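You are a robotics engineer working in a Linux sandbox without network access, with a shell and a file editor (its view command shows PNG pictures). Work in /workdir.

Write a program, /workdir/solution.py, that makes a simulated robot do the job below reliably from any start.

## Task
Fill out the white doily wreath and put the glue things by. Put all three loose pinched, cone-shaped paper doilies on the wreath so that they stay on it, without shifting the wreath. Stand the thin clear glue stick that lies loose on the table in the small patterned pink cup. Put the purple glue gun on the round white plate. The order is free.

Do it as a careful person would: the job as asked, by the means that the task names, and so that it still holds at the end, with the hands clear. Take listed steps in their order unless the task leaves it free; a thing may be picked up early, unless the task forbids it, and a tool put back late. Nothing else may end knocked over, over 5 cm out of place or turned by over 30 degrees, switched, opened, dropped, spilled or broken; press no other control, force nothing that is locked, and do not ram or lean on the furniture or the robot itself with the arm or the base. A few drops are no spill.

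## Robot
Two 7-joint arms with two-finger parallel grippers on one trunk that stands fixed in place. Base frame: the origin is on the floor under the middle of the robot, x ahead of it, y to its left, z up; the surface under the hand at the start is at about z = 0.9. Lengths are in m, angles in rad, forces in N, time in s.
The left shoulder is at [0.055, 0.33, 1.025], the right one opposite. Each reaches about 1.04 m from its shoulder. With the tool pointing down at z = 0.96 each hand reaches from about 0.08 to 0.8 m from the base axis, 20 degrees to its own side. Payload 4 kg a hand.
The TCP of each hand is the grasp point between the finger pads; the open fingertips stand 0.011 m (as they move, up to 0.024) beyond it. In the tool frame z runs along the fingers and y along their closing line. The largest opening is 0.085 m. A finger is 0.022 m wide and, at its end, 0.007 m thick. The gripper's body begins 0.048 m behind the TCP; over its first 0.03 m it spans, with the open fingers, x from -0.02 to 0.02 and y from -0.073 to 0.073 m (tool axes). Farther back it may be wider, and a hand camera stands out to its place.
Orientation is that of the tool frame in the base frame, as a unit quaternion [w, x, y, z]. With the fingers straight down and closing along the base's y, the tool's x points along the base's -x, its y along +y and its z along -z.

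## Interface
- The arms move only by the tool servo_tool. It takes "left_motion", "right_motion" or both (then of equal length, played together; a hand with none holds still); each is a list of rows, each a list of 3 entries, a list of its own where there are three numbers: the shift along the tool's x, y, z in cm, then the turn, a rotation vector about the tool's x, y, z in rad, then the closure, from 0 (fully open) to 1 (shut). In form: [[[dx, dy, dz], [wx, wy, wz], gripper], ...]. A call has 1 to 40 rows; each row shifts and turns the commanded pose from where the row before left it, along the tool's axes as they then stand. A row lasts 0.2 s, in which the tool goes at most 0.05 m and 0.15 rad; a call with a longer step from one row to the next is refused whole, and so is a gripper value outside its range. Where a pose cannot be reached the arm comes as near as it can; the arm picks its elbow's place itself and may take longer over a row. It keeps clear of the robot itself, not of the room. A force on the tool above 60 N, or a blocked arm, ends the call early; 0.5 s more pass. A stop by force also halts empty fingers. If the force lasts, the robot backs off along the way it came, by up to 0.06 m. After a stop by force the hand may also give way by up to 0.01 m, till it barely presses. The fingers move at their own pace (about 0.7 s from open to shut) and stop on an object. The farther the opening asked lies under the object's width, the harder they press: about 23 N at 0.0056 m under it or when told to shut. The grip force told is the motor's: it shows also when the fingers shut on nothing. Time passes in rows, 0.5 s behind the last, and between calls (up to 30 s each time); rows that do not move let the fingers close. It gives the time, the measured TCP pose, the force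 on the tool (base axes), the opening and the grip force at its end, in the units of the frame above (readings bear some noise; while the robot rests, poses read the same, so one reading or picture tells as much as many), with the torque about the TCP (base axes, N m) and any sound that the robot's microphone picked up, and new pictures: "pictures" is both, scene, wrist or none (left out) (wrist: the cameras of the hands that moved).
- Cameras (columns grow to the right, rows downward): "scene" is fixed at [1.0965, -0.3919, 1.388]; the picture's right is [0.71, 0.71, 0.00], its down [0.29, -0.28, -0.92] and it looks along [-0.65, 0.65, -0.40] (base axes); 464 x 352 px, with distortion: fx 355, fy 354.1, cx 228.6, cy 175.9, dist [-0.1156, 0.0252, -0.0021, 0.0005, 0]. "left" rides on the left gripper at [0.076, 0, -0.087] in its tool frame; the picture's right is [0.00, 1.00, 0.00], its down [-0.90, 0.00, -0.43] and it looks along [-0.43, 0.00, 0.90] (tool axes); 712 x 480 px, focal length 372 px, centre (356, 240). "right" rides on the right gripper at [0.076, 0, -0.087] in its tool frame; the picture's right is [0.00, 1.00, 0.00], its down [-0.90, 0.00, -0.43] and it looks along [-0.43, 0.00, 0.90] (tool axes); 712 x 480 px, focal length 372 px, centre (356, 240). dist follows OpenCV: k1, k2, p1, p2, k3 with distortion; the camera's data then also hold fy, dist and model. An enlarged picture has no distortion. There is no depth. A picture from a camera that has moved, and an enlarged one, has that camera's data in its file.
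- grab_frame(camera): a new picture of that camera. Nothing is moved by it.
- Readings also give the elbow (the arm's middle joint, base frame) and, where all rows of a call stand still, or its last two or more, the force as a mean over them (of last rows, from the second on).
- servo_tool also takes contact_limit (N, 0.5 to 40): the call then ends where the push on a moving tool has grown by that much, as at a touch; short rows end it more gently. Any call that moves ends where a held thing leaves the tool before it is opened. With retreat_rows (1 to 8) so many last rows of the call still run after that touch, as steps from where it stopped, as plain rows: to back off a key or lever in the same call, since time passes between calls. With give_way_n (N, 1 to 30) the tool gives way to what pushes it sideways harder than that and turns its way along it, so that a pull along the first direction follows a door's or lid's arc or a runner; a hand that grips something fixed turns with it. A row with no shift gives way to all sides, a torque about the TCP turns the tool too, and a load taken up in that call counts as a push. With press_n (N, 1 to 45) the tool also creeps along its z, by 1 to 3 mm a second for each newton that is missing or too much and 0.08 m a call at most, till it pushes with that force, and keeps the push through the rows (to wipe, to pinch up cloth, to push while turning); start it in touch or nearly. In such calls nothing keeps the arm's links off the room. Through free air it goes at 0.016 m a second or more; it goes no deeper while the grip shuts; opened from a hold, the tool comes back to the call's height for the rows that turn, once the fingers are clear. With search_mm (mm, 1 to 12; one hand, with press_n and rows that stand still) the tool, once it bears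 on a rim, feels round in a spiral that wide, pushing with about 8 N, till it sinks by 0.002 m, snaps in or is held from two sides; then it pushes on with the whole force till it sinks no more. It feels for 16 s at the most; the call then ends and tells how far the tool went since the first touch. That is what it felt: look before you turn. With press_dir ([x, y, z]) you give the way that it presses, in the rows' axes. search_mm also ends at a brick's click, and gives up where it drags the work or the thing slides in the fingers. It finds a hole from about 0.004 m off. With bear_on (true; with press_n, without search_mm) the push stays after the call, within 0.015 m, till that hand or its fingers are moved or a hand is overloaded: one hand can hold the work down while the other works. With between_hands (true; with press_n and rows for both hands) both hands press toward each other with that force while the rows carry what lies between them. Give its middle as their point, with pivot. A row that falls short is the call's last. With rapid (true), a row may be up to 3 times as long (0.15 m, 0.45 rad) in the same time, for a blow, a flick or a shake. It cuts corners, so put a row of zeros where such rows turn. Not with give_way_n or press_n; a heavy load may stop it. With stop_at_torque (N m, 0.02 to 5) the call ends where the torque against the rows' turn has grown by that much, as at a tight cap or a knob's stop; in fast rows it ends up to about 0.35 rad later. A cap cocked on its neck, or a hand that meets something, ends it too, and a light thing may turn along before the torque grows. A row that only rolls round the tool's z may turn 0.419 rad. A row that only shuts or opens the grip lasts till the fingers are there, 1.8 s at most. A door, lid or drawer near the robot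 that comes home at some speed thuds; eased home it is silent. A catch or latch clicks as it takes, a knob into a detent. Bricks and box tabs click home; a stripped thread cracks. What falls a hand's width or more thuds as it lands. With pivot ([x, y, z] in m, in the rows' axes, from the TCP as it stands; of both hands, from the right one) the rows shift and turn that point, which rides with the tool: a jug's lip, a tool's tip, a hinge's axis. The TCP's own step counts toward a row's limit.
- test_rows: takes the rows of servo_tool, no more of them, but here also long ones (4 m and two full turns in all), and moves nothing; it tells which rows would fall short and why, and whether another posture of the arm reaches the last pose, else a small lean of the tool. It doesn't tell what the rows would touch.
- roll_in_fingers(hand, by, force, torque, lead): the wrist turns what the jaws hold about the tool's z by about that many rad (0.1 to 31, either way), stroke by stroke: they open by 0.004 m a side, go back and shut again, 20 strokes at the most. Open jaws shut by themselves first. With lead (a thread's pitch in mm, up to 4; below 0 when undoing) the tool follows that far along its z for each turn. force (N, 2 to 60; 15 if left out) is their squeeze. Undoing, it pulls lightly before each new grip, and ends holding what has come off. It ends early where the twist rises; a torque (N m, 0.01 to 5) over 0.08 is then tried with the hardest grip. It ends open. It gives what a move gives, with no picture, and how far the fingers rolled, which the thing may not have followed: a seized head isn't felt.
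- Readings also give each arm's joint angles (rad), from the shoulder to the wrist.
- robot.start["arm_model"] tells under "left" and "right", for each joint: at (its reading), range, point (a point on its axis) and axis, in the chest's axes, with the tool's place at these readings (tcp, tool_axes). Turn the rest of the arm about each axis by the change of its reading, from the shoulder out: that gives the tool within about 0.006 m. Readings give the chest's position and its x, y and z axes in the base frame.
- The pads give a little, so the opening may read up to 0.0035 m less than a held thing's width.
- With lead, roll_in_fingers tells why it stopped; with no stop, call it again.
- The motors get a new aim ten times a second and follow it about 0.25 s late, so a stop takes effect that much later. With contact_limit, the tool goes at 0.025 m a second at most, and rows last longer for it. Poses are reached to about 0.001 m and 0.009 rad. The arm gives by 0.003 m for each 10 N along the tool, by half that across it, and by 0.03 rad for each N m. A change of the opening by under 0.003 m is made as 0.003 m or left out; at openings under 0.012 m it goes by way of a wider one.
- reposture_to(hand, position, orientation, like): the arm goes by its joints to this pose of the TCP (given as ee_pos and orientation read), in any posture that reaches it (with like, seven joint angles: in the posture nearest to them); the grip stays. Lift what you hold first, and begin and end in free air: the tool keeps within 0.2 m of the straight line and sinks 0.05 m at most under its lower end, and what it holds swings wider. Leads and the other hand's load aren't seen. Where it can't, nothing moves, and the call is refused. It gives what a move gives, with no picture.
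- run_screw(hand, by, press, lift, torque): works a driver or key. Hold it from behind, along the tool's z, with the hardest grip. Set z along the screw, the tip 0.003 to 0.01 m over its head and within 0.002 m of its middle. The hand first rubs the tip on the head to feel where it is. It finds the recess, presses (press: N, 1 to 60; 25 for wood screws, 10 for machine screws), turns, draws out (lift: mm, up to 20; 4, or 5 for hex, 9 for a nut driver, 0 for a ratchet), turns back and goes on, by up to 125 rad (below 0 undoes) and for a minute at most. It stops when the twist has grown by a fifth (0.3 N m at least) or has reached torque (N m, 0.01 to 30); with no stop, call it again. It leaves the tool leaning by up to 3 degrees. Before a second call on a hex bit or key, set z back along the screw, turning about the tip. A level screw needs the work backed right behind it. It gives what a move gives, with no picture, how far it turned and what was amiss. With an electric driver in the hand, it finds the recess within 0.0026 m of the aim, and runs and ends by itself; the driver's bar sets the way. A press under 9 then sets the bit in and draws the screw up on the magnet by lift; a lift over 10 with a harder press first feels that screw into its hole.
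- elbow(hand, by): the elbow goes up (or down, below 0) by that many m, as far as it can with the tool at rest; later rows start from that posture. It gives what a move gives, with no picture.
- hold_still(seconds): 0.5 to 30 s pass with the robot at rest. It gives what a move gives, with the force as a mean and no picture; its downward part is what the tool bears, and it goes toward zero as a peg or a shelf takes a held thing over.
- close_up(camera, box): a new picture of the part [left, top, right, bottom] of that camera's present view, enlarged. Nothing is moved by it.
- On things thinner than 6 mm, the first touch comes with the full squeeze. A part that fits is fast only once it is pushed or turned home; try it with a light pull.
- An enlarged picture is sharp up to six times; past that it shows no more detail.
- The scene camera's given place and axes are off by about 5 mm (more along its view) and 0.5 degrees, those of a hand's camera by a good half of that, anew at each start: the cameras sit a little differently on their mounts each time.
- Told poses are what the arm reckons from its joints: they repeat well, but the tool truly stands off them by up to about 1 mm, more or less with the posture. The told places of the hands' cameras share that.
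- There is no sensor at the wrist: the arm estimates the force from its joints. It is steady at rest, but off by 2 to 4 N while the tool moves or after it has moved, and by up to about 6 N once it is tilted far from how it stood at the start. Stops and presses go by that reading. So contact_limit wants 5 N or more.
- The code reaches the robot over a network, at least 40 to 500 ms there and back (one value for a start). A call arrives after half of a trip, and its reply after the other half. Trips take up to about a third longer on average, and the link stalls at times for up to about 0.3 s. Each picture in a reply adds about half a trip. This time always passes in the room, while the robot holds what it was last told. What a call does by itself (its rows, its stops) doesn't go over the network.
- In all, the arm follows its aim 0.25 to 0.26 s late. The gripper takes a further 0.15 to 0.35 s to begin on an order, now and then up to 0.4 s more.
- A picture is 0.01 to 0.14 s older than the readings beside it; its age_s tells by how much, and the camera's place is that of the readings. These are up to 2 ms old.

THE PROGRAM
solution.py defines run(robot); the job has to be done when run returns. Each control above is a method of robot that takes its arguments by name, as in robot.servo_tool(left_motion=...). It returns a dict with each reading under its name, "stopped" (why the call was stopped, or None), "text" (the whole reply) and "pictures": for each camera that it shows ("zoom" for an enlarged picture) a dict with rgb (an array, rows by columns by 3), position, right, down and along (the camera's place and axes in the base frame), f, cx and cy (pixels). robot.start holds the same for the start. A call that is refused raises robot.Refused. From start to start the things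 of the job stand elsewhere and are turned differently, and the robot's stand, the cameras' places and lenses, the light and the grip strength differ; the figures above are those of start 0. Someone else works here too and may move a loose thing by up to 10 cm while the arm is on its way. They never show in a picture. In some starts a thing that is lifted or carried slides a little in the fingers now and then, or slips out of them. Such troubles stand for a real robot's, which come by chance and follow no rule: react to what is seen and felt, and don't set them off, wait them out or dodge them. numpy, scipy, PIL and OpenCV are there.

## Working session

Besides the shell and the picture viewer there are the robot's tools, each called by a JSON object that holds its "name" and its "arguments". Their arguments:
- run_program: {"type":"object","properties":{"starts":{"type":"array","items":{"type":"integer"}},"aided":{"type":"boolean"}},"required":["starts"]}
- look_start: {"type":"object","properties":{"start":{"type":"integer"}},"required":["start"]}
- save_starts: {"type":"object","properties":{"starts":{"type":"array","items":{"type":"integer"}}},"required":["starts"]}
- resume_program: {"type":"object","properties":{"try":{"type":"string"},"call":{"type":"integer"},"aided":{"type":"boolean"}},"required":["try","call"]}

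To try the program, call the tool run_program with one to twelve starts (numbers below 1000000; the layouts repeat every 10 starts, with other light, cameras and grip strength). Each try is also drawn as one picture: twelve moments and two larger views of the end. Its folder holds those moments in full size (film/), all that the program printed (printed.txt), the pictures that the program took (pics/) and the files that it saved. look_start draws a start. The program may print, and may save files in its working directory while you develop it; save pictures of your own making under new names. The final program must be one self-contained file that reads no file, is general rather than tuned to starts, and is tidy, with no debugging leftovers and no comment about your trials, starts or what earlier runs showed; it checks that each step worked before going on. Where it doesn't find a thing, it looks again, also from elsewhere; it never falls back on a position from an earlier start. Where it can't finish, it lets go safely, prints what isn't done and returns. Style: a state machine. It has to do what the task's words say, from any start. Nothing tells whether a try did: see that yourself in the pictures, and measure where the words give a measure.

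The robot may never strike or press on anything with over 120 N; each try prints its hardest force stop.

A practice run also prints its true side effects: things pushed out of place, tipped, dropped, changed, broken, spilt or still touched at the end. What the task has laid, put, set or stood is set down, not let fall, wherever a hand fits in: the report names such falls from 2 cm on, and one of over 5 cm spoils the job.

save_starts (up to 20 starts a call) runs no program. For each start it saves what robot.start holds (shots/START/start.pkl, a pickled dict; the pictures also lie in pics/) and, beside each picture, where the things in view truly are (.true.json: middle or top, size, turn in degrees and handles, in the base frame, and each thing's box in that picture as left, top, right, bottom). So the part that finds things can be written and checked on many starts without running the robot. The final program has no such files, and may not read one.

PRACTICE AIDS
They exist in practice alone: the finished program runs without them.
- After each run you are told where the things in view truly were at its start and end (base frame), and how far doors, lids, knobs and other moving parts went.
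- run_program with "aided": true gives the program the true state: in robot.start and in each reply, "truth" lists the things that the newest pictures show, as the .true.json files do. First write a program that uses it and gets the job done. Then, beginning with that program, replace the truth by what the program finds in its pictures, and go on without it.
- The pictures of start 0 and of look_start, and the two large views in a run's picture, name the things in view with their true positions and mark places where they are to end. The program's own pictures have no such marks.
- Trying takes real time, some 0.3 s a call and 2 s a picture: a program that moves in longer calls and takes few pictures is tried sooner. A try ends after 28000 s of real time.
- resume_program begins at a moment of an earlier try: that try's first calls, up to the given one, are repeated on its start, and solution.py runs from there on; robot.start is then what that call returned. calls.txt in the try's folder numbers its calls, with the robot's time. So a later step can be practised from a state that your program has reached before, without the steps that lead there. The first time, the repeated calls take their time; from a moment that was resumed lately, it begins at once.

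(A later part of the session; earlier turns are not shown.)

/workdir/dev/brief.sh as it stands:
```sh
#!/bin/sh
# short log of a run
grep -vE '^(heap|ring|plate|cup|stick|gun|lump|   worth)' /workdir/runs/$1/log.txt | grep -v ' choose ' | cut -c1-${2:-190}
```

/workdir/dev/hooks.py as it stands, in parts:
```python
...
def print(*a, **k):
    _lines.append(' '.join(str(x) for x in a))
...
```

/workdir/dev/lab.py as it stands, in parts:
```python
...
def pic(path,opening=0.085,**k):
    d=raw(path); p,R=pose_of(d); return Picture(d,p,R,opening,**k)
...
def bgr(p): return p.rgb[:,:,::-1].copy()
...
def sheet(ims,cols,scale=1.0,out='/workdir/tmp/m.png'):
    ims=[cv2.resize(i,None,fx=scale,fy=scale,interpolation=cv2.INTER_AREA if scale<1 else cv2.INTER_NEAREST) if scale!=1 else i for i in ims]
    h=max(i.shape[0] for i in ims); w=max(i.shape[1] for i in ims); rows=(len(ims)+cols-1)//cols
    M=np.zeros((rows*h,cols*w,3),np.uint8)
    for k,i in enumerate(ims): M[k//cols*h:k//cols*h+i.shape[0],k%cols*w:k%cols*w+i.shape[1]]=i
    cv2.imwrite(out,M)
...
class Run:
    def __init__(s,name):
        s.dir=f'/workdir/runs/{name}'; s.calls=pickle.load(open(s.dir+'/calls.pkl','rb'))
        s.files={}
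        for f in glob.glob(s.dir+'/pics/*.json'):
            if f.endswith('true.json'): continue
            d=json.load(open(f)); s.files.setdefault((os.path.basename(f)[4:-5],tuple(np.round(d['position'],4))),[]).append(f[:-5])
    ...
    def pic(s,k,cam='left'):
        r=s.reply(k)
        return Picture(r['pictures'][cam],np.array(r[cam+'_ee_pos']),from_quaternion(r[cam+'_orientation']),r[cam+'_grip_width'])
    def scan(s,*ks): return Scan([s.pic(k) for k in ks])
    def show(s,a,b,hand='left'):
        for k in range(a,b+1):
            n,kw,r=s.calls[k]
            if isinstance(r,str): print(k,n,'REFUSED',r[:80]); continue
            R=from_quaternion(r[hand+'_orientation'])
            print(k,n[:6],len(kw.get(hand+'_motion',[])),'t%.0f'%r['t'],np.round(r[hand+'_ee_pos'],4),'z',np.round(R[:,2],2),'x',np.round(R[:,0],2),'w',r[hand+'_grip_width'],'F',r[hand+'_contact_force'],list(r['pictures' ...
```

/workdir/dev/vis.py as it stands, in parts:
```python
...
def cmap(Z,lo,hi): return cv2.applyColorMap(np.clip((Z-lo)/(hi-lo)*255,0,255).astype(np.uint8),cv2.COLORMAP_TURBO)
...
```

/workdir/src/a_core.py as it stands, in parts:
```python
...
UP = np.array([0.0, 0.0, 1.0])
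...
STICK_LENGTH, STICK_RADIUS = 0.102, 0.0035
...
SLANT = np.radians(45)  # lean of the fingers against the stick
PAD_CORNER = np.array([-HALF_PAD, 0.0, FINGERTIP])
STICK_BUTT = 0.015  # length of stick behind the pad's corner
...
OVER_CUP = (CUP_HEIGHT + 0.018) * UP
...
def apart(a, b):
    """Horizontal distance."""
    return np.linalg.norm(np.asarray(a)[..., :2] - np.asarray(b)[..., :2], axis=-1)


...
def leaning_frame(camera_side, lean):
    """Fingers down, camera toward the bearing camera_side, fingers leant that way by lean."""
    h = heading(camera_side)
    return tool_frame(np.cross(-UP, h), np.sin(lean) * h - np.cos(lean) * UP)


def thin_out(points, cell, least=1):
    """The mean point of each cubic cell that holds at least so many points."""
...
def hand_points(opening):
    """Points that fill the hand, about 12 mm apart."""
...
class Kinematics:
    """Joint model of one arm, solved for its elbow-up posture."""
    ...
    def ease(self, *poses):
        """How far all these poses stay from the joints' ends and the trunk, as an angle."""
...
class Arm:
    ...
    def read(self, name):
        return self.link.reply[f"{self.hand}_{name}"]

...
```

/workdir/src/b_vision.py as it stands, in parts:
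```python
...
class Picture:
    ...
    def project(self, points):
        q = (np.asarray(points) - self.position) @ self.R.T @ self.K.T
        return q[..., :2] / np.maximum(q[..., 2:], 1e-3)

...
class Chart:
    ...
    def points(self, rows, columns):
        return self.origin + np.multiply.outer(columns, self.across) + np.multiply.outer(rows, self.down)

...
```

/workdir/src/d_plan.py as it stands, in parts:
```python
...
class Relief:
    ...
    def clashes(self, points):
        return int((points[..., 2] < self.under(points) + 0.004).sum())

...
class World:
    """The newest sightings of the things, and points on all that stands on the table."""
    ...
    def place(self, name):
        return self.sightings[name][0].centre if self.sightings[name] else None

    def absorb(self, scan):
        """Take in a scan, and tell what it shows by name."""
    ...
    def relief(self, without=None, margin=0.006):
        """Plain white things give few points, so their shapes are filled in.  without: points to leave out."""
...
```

```bash
cd /workdir; cat > tmp/u1.py <<'E'
exec(open('/workdir/dev/lab.py').read())
r=Run('009_start0')
r.show(14,35)
for k in (14,15,24,25,28,35):
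    print(k,[(t['name'],t['centre'],t.get('yaw'),t.get('tilt')) for t in r.calls[k][2].get('truth',[]) if t['name'] in('glue stick','small cup')])
sheet([bgr(r.pic(k)) for k in (14,15,24,25,28,35)],3,0.62)
E
python3 tmp/u1.py; sed -n '/#18 look_at_stick/,/#34/p' runs/009_start0/log.txt | cut -c1-150
```

```text
14 servo_ 3 t36 [0.1512 0.1443 1.1182] z [ 0.14 -0.21 -0.97] x [ 0.53 -0.81  0.25] w 0.0851 F [0.7, 0.4, -0.9] ['left']  
15 servo_ 29 t44 [0.1892 0.1228 0.9642] z [ 0. -0. -1.] x [-0.16  0.99 -0.  ] w 0.0301 F [0.1, 0.8, -0.1] ['left']  
16 servo_ 7 t47 [0.189  0.1225 1.1006] z [ 0.01 -0.   -1.  ] x [-0.16  0.99 -0.  ] w 0.0301 F [-0.7, 0.6, -0.4] []  
17 servo_ 24 t53 [0.2342 0.1976 1.2357] z [ 0.2  -0.15 -0.97] x [ 0.77 -0.58  0.25] w 0.0301 F [-0.1, -0.5, -0.8] []  
18 repost 0 t55 [0.2338 0.1974 1.2365] z [ 0.2  -0.16 -0.97] x [ 0.78 -0.58  0.26] w 0.0301 F [0.8, 0.6, -0.8] []  
19 servo_ 7 t57 [0.1661 0.051  1.1153] z [ 0.08 -0.25 -0.97] x [ 0.29 -0.92  0.26] w 0.0851 F [1.0, 0.2, -1.4] ['left']  
20 servo_ 2 t59 [0.132  0.0698 1.1163] z [ 0.08 -0.25 -0.97] x [ 0.29 -0.92  0.26] w 0.0851 F [-0.2, 1.4, -0.9] ['left']  
21 servo_ 2 t60 [0.1308 0.0293 1.1163] z [ 0.08 -0.24 -0.97] x [ 0.29 -0.92  0.25] w 0.0851 F [0.0, -0.8, -1.1] ['left']  
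22 servo_ 4 t63 [0.2042 0.0683 1.0961] z [ 0.11 -0.24 -0.97] x [ 0.42 -0.87  0.26] w 0.0851 F [0.4, 0.8, 0.7] ['left']  
23 servo_ 2 t64 [0.1696 0.0865 1.0962] z [ 0.12 -0.23 -0.97] x [ 0.42 -0.87  0.26] w 0.0851 F [0.3, 1.3, -1.2] ['left']  
24 servo_ 2 t66 [0.1694 0.0473 1.0969] z [ 0.11 -0.23 -0.97] x [ 0.42 -0.87  0.26] w 0.0851 F [0.1, 1.6, -1.5] ['left']  
25 servo_ 29 t73 [0.1934 0.072  0.9636] z [ 0.  0. -1.] x [-0.17  0.99 -0.  ] w 0.0301 F [-0.1, 1.0, 0.2] ['left']  
26 servo_ 6 t76 [0.1935 0.0706 0.9356] z [ 0.  0. -1.] x [-0.17  0.99 -0.  ] w 0.0301 F [0.0, 0.4, 0.8] []  
27 servo_ 8 t78 [0.1936 0.0704 0.9236] z [-0.   -0.01 -1.  ] x [-0.17  0.99 -0.01] w 0.0304 F [-0.5, -0.7, 0.2] [] stopped in row 7 (left hand): the force  
28 servo_ 2 t79 [0.1934 0.072  0.9248] z [ 0.  0. -1.] x [-0.17  0.99 -0.  ] w 0.0301 F [0.1, 0.5, -0.5] ['left']  
29 servo_ 1 t81 [0.1934 0.0719 0.9247] z [ 0.  0. -1.] x [-0.17  0.99 -0.  ] w 0.0067 F [0.4, 0.6, -0.6] []  
30 servo_ 19 t86 [ 0.2686 -0.0217  0.9274] z [ 0.  0. -1.] x [0.77 0.64 0.  ] w 0.0067 F [-1.1, 1.4, -0.2] []  
31 servo_ 1 t87 [ 0.2686 -0.0201  0.9257] z [-0.01 -0.   -1.  ] x [ 0.77  0.64 -0.  ] w 0.0067 F [-0.8, -0.4, -0.1] []  
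32 servo_ 1 t88 [ 0.2686 -0.0201  0.9256] z [-0.01 -0.   -1.  ] x [ 0.77  0.64 -0.  ] w 0.016 F [-1.0, -0.6, -0.7] []  
33 servo_ 1 t90 [ 0.2686 -0.0201  0.9257] z [-0.01 -0.   -1.  ] x [ 0.77  0.64 -0.  ] w 0.0301 F [-1.1, -0.6, -0.6] []  
34 servo_ 3 t91 [ 0.2685 -0.0199  0.966 ] z [-0.01 -0.   -1.  ] x [ 0.77  0.64 -0.01] w 0.0301 F [-0.7, 0.1, -0.2] []  
35 servo_ 21 t96 [0.1649 0.053  1.1158] z [ 0.08 -0.25 -0.96] x [ 0.29 -0.92  0.27] w 0.0851 F [-1.0, 0.8, -1.0] ['left']  
14 [('glue stick', [0.194, 0.126, 0.903], 100.0, 9), ('small cup', [0.162, 0.011, 0.935], 5.0, 0)]
15 [('glue stick', [0.203, 0.059, 0.904], 100.0, 5), ('small cup', [0.162, 0.011, 0.935], 5.0, 0)]
24 [('glue stick', [0.207, 0.028, 0.904], 100.0, 20), ('small cup', [0.162, 0.011, 0.935], 5.0, 0)]
25 [('glue stick', [0.207, 0.028, 0.904], 100.0, 20), ('small cup', [0.162, 0.011, 0.935], 5.0, 0)]
28 [('glue stick', [0.207, 0.028, 0.904], 100.0, 20), ('small cup', [0.162, 0.011, 0.935], 5.0, 0)]
35 [('glue stick', [0.233, -0.05, 0.903], 40.0, 9), ('small cup', [0.176, -0.035, 0.921], 16.0, 86)]
[55] #18 look_at_stick [0.234 0.197 1.236] 0.0301
heap [ 0.054 -0.074  0.97 ] 0.08043542504310608
plate [0.372 0.058 0.92 ] 0.9052559733390808
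cup [0.157 0.008 0.969] 0.44064220786094666 True 0.0
stick [0.201 0.024 0.903] 99.69465635276325 0.8347119092941284 0.007 0.9362731 [np.True_, np.True_]
heap [0.063 0.126 0.97 ] 0.052809443324804306
plate [0.374 0.059 0.92 ] 0.9217504262924194
cup [0.157 0.007 0.969] 0.472184419631958 True 0.20833333333333334
stick [0.202 0.024 0.903] 99.69465635276325 0.851438581943512 0.007 0.94797796 [np.True_, np.True_]
[66] #24 turn_stick [0.169 0.047 1.097] 0.0851
   still 1.0
   call 27 stopped: stopped in row 7 (left hand): the force on the tool changed by as much as was asked; the commanded pose now li
   still None
[91] #34 choose [ 0.268 -0.02   0.966] 0.0301
```

View /workdir/tmp/m.png

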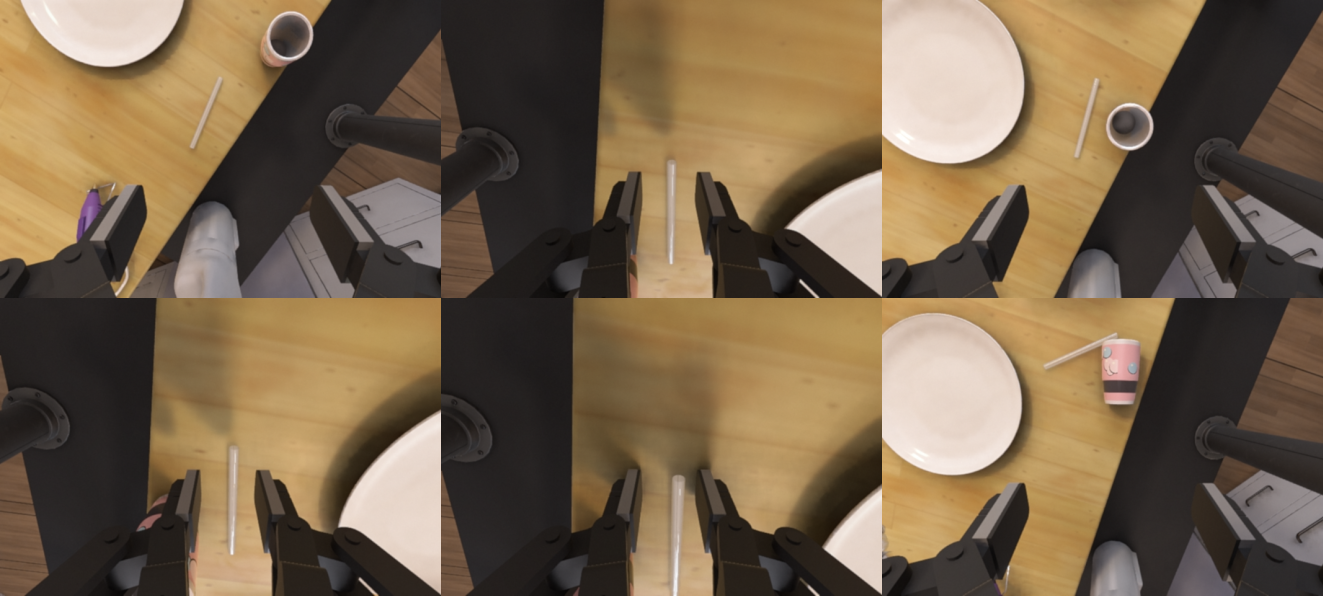

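```bash
cd /workdir; dev/brief.sh 009_start2 | head -24; dev/brief.sh 009_start7 | head -32;  cat > tmp/u5.py <<'E'
exec(open('/workdir/dev/lab.py').read())
r=Run('009_start2'); model=Kinematics(r.calls[0][2],'left')
w=World()
for ks in ((3,4,5),(6,7,8),(9,10,11),(12,13,14)): w.absorb(r.scan(*ks))
cup=w.place('cup'); rel=w.relief(); print(cup)
P=w.cloud; m=(apart(P,cup)<0.2)&(P[:,2]>0.975); print(m.sum(), thin_out(P[m],0.03)[:30])
along=np.array([np.sin(SLANT),0,np.cos(SLANT)]); grip=PAD_CORNER+0.0035*np.array([.707,0,-.707])
tip=grip+(STICK_LENGTH-STICK_BUTT)*along
for side in range(0,360,20):
    R=leaning_frame(np.radians(side),-SLANT); p=cup+0.006*UP-R@tip
    print(side, 'ease %.2f %.2f'%(model.ease((p,R)),model.ease((p+OVER_CUP,R))), rel.clashes(p+hand_points(0.022)@R.T), p)
E
python3 tmp/u5.py
```

```text
[0] #0 survey [0.391 0.378 1.184] 0.0852
[22] #8 look_at_stick [0.222 0.178 1.236] 0.0852
[32] #14 turn_stick [0.243 0.183 1.121] 0.0852
   still 1.0
   call 17 stopped: stopped in row 6 (left hand): the force on the tool changed by as much as was asked; the commanded pose now li
   still 1.0
[53] #24 look_at_stick [0.337 0.198 0.965] 0.03
[66] #30 lift_stick [0.27  0.182 1.121] 0.0852
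   still 1.0
   call 33 stopped: stopped in row 6 (left hand): the force on the tool changed by as much as was asked; the commanded pose now li
   still 1.0
lift_stick: the stick cannot be stood in the cup as it is held
[78] #35 recover [0.347 0.215 0.925] 0.0068
[90] #40 look_at_stick [0.234 0.198 1.237] 0.03
[100] #46 lift_stick [0.268 0.181 1.121] 0.0852
   still 1.0
   call 49 stopped: stopped in row 7 (left hand): the force on the tool changed by as much as was asked; the commanded pose now li
   still 1.0
lift_stick: the stick cannot be stood in the cup as it is held
[112] #51 recover [0.345 0.215 0.925] 0.0068
[121] #56 look_at_stick [0.233 0.198 1.236] 0.03
[132] #62 turn_stick [0.268 0.181 1.121] 0.0852
   still 1.0
   call 65 stopped: stopped in row 7 (left hand): the force on the tool changed by as much as was asked; the commanded pose now li
[0] #0 survey [0.304 0.345 1.231] 0.0851
[26] #8 look_at_stick [0.222 0.178 1.236] 0.0851
[38] #14 turn_stick [0.189 0.23  1.112] 0.0851
   still 1.0
   call 17 stopped: stopped in row 6 (left hand): the force on the tool changed by as much as was asked; the commanded pose now li
   still 1.0
[61] #24 look_at_stick [0.271 0.247 0.966] 0.0301
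[76] #30 lift_stick [0.216 0.252 1.103] 0.0851
   still 1.0
   call 33 stopped: stopped in row 6 (left hand): the force on the tool changed by as much as was asked; the commanded pose now li
   still 1.0
[104] #37 stand_stick [0.234 0.08  1.094] 0.0066
held (np.float32(8.674709), array([-0.008, -0.   ,  0.021]), array([0.719, 0.   , 0.695])) 46.0
   call 41 stopped: stopped in row 5 (left hand): the force on the tool changed by as much as was asked; the commanded pose now li
[130] #46 look_at_stick [0.267 0.121 1.111] 0.022
[138] #49 look_at_doilies [0.178 0.076 1.117] 0.0851
   plan [0.635 0.148 0.9  ] [0.613 0.121 0.962] [-0.259 -0.966 -0.   ] [ 0.  0. -1.] 0.042 score -1.8 spot [0.55  0.548 0.9  ] 130.0 lift 0.10011193934588947
[159] #58 pick_doily [0.61  0.129 1.086] 0.0851
   still 1.0
   still 1.0
[170] #62 lay_doily [0.613 0.121 0.982] 0.0018
[183] #66 look_at_doilies [0.528 0.52  1.132] 0.0336
   new on wreath 354 210 [-0.089  0.107  1.001]
   plan [0.6   0.048 0.9  ] [0.595 0.042 0.962] [-0.75  -0.433 -0.5  ] [ 0.433  0.25  -0.866] 0.042 score 1.0 spot [0.672 0.582 0.9  ] 80.0 lift 0.09115168123669237
[202] #75 pick_doily [0.577 0.039 1.087] 0.0851
   still 1.0
   still 1.0
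[213] #79 lay_doily [0.595 0.042 0.981] 0.0018
lay_doily: the wreath is no longer where it was seen
[221] #80 recover [0.667 0.576 1.082] 0.0018
[243] #87 look_at_doilies [0.234 0.199 1.236] 0.0416
   new on wreath 1 1 [-0.063  0.017  0.971]
[ 0.263  -0.0036  0.9   ]
161 [[ 0.1564  0.1413  1.0041]
 [ 0.2199  0.1149  1.0412]
 [ 0.2201  0.1225  1.0409]
 [ 0.2441 -0.074   1.029 ]
 [ 0.2439 -0.0424  1.0292]
 [ 0.244  -0.023   1.0276]
 [ 0.25    0.0074  0.9797]
 [ 0.2435  0.0159  1.0274]
 [ 0.2431  0.0483  1.0291]
 [ 0.2492  0.0818  0.9829]
 [ 0.2431  0.0697  1.0293]
 [ 0.2489  0.1024  0.9817]
 [ 0.243   0.141   1.0287]
 [ 0.2473  0.1358  1.0746]
 [ 0.2474  0.139   1.0812]
 [ 0.2488  0.1612  0.9801]
 [ 0.2456  0.1561  1.0446]
 [ 0.2478  0.1905  0.9806]
 [ 0.2737 -0.0039  0.9843]
 [ 0.2765  0.0035  0.9777]
 [ 0.2728  0.0028  0.9942]]
0 ease 0.24 0.03 4 [ 0.2843 -0.0036  1.0022]
20 ease 0.44 0.23 3 [0.283  0.0037 1.0022]
40 ease 0.50 0.45 6 [0.2793 0.0101 1.0022]
60 ease 0.50 0.50 24 [0.2736 0.0148 1.0022]
80 ease 0.27 0.46 66 [0.2667 0.0173 1.0022]
100 ease 0.09 0.31 101 [0.2593 0.0173 1.0022]
120 ease -0.10 0.07 72 [0.2524 0.0148 1.0022]
140 ease 0.08 0.30 38 [0.2467 0.0101 1.0022]
160 ease -1.00 -1.00 38 [0.243  0.0037 1.0022]
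180 ease -1.00 -1.00 41 [ 0.2418 -0.0036  1.0022]
200 ease -1.00 -1.00 41 [ 0.243  -0.0109  1.0022]
220 ease 0.47 0.27 46 [ 0.2467 -0.0172  1.0022]
240 ease 0.27 0.06 37 [ 0.2524 -0.022   1.0022]
260 ease 0.09 -1.00 42 [ 0.2593 -0.0245  1.0022]
280 ease -1.00 -1.00 49 [ 0.2667 -0.0245  1.0022]
300 ease -1.00 -1.00 22 [ 0.2736 -0.022   1.0022]
320 ease -1.00 -1.00 9 [ 0.2793 -0.0172  1.0022]
340 ease 0.07 -1.00 5 [ 0.283  -0.0109  1.0022]
```

```bash
cd /workdir; cat > tmp/u5.py <<'E'
exec(open('/workdir/dev/lab.py').read())
ims=[]
for run,kk in (('009_start2',((6,7,8),(9,10,11),(12,13,14))),('009_start0',((6,7,8),(9,10,11),)),('009_start7',((47,48,49),))):
    r=Run(run)
    for ks in kk:
        s=r.scan(*ks); p=s.references[0]; im=(bgr(p)*0.8).astype(np.uint8)
        uv=np.round(p.project(s.points)).astype(int); col=cmap(s.points[:,2][None],0.88,1.08)[0]
        im[uv[:,1],uv[:,0]]=col; ims.append(im)
sheet(ims,2,0.95)
E
python3 tmp/u5.py
```

```text
(no output)
```

View /workdir/tmp/m.png

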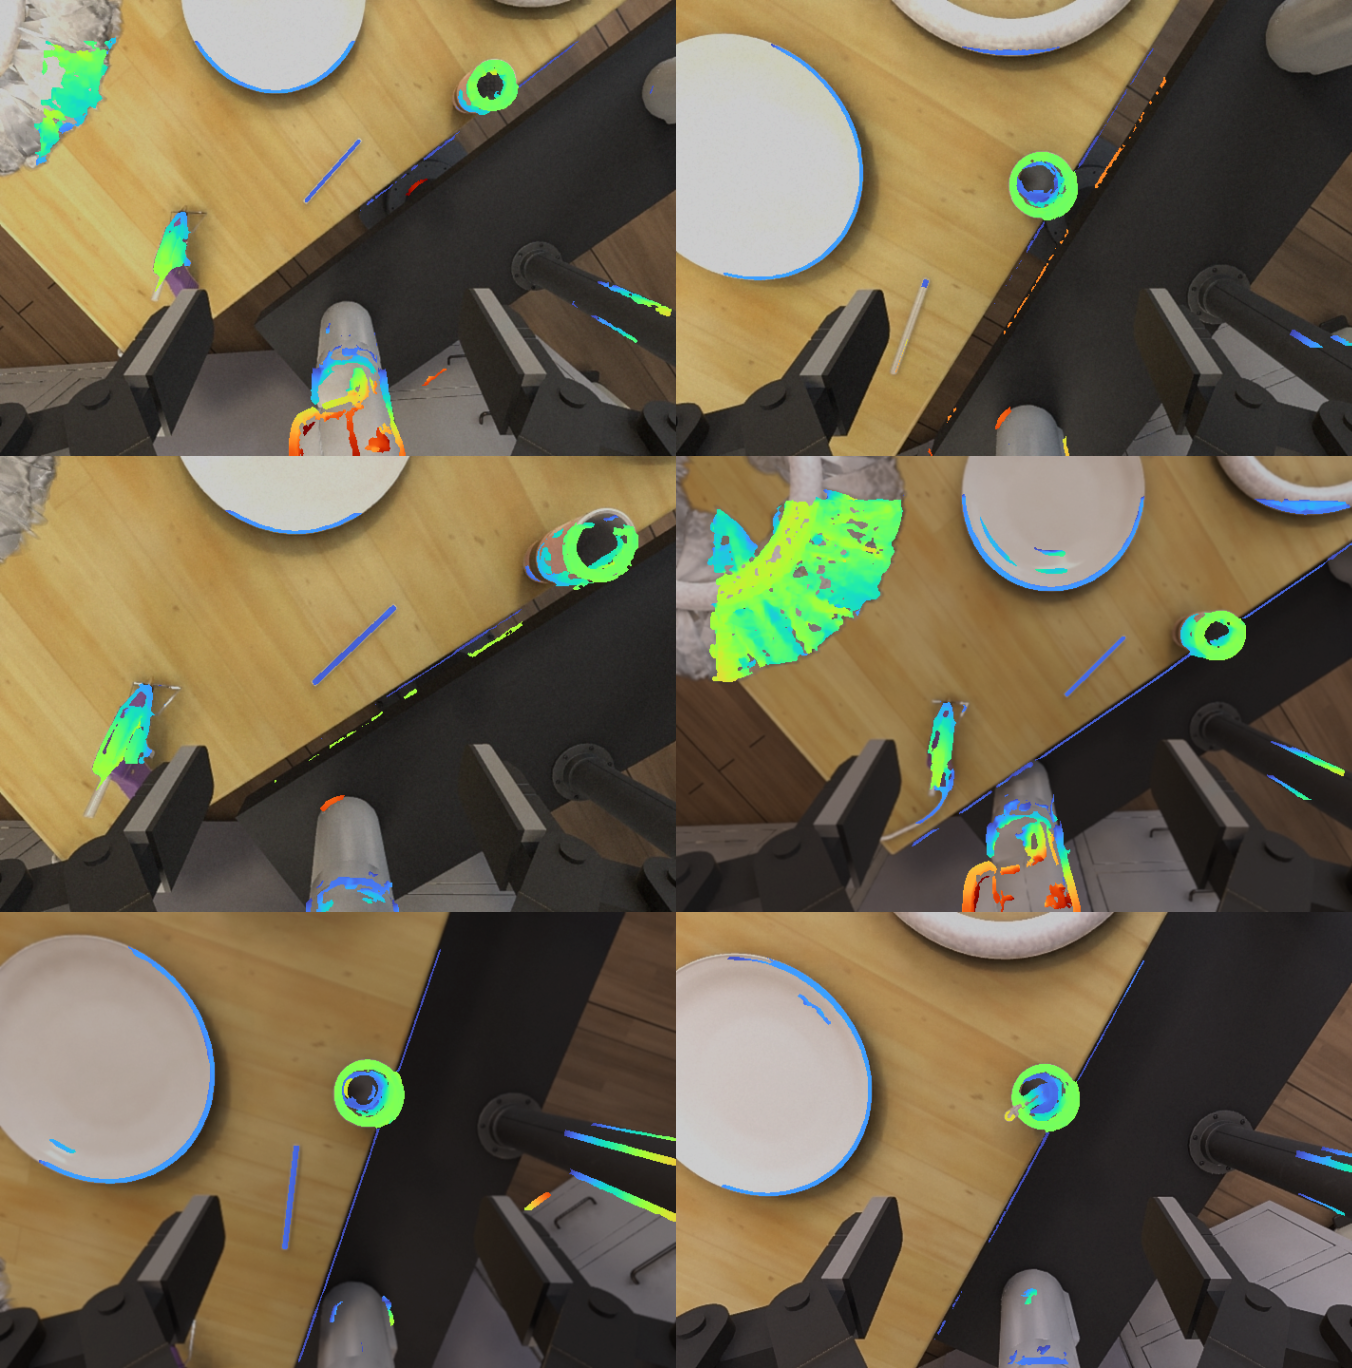

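```bash
cd /workdir; cat > tmp/u6.py <<'E'
exec(open('/workdir/dev/lab.py').read())
ims=[]
def crop(p,c,h=50):
    u,v=p.project(c+0.07*UP).astype(int); return cv2.resize(cv2.copyMakeBorder(bgr(p),h,h,h,h,0)[v:v+2*h,u:u+2*h],None,fx=3,fy=3,interpolation=cv2.INTER_CUBIC)
r=Run('009_start7'); r.show(35,49); r.show(38,46,'right')
c=np.array([0.213,0.056,0.9])
for k in (47,48,49,9): ims.append(crop(r.pic(k),c))
for k in range(37,47):
    if 'right' in r.calls[k][2]['pictures']: ims.append(crop(r.pic(k,'right'),c+0.02*UP))
r=Run('009_start2'); ims.append(crop(r.pic(9),np.array([0.263,-0.004,0.9])))
r=Run('009_start0'); ims.append(crop(r.pic(9),np.array([0.162,0.011,0.9])))
sheet(ims,4)
E
python3 tmp/u6.py
```

```text
35 servo_ 1 t94 [0.2661 0.2094 0.9254] z [ 0.06  0.7  -0.71] x [0.07 0.71 0.7 ] w 0.0066 F [-2.1, 0.2, 1.9] []  
36 servo_ 4 t96 [0.2659 0.2093 0.9556] z [ 0.07  0.7  -0.71] x [0.07 0.71 0.7 ] w 0.0066 F [-0.8, 0.1, 1.3] []  
37 servo_ 33 t104 [0.2337 0.08   1.0942] z [-0.51 -0.61 -0.61] x [ 0.39  0.47 -0.79] w 0.0066 F [-0.3, -1.9, 3.2] []  
38 servo_ 0 t108 [0.2337 0.0799 1.0945] z [-0.51 -0.61 -0.61] x [ 0.39  0.47 -0.79] w 0.0066 F [-0.1, -1.6, 4.1] ['right']  
39 servo_ 1 t110 [0.2313 0.0786 1.0848] z [-0.51 -0.61 -0.61] x [ 0.39  0.47 -0.79] w 0.0066 F [1.5, -2.1, 3.2] []  
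40 servo_ 16 t114 [0.2332 0.0778 1.0086] z [-0.51 -0.61 -0.61] x [ 0.39  0.47 -0.79] w 0.0066 F [-0.9, -1.2, 1.0] []  
41 servo_ 5 t116 [0.231  0.0784 0.9984] z [-0.51 -0.61 -0.61] x [ 0.39  0.47 -0.79] w 0.0066 F [0.0, -1.7, 3.0] [] stopped in row 5 (left hand): the force  
42 servo_ 1 t117 [0.2311 0.0784 0.9983] z [-0.51 -0.6  -0.61] x [ 0.39  0.47 -0.79] w 0.022 F [0.0, -2.0, 2.3] []  
43 servo_ 5 t119 [0.2679 0.1209 1.0409] z [-0.51 -0.61 -0.61] x [ 0.39  0.47 -0.79] w 0.022 F [0.4, -1.2, 1.5] []  
44 servo_ 2 t121 [0.2672 0.1212 1.1112] z [-0.51 -0.6  -0.61] x [ 0.4   0.46 -0.79] w 0.022 F [0.9, -2.1, 1.6] []  Traceback (most recent call last):
  File "/workdir/tmp/u6.py", line 5, in <module>
    r=Run('009_start7'); r.show(35,49); r.show(38,46,'right')
                         ~~~~~~^^^^^^^
  File "<string>", line 53, in show
KeyError: 'left_orientation'
```

View /workdir/tmp/m.png

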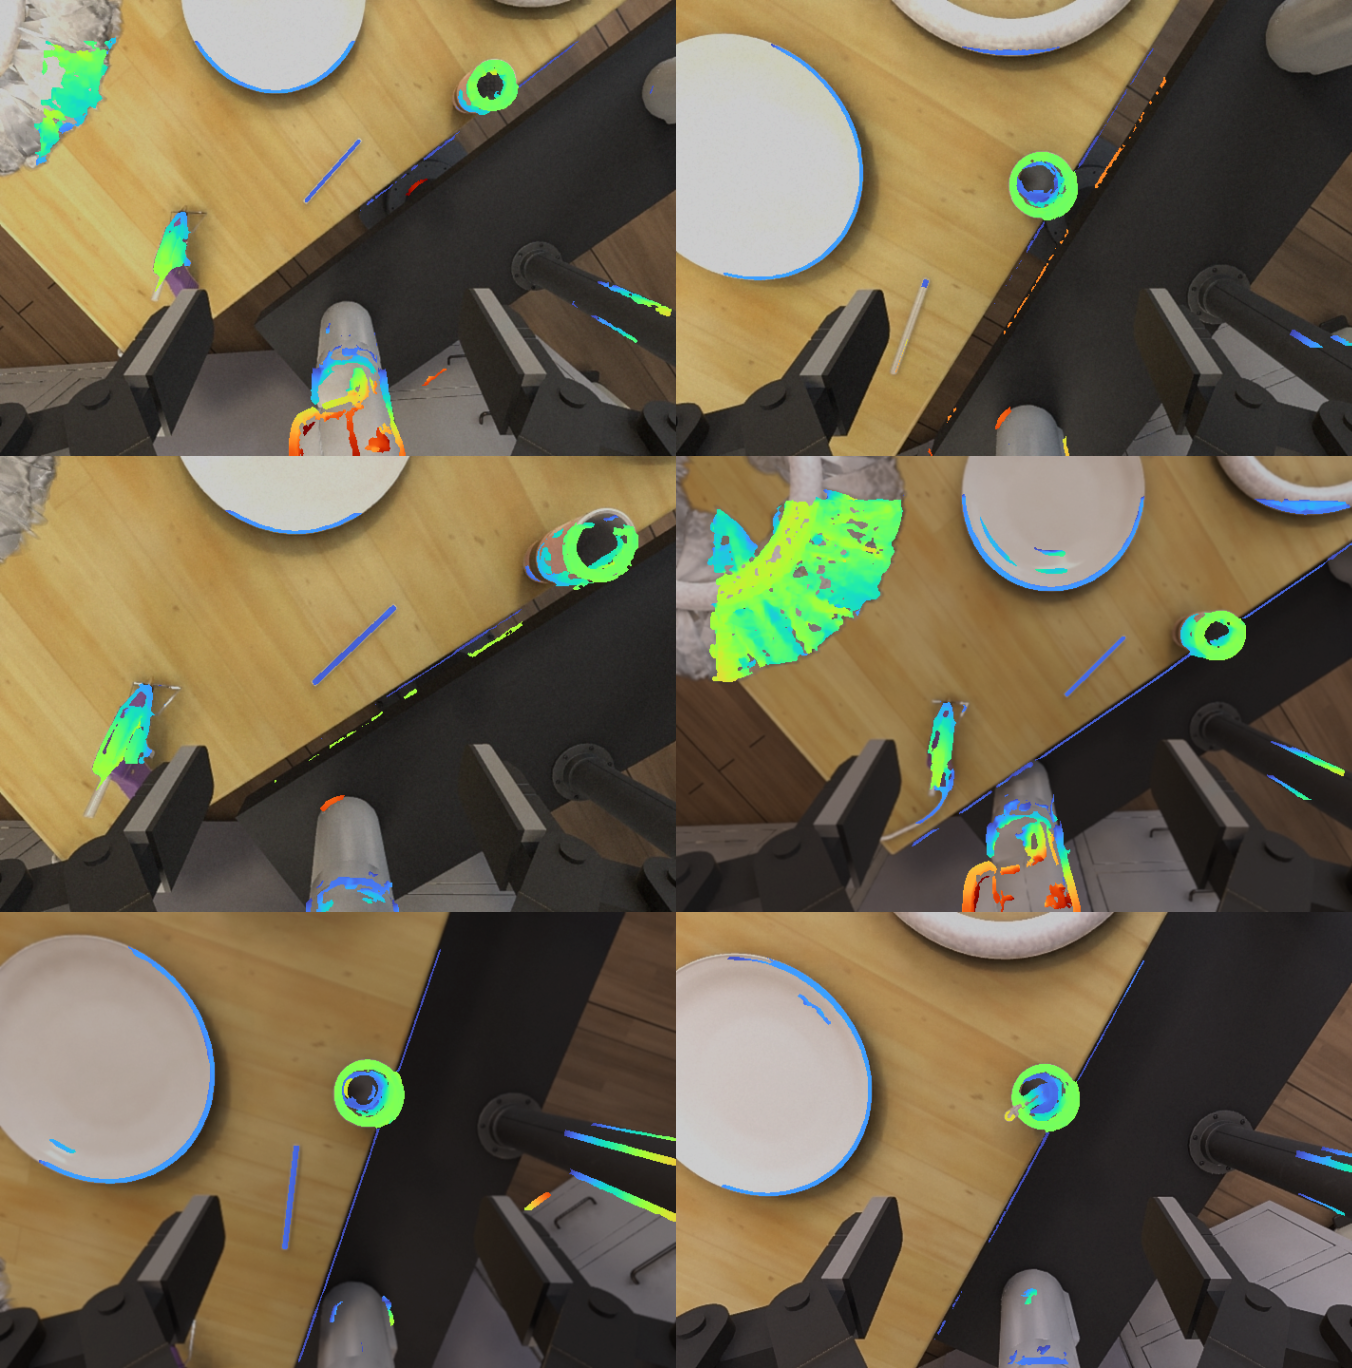

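```bash
cd /workdir; python3 - <<'E'
p='dev/lab.py'; s=open(p).read()
s=s.replace("""        s.files={}
""","""        s.files={}; last={}
        for k,(n,kw,r) in enumerate(s.calls):
            if isinstance(r,dict):
                if 'left_orientation' in r: last=r
                else: s.calls[k]=(n,kw,{**last,'stopped':None,**r})
""")
open(p,'w').write(s)
E
sed -i 's/; r.show(35,49); r.show(38,46,.right.)/; r.show(38,38,"right")/' tmp/u6.py; rm tmp/m.png; python3 tmp/u6.py
```

```text
38 servo_ 19 t108 [ 0.2929 -0.086   1.2232] z [-0.17  0.29 -0.94] x [ 0.47 -0.81 -0.34] w 0.0851 F [-0.9, 0.1, 0.2] ['right']  
```

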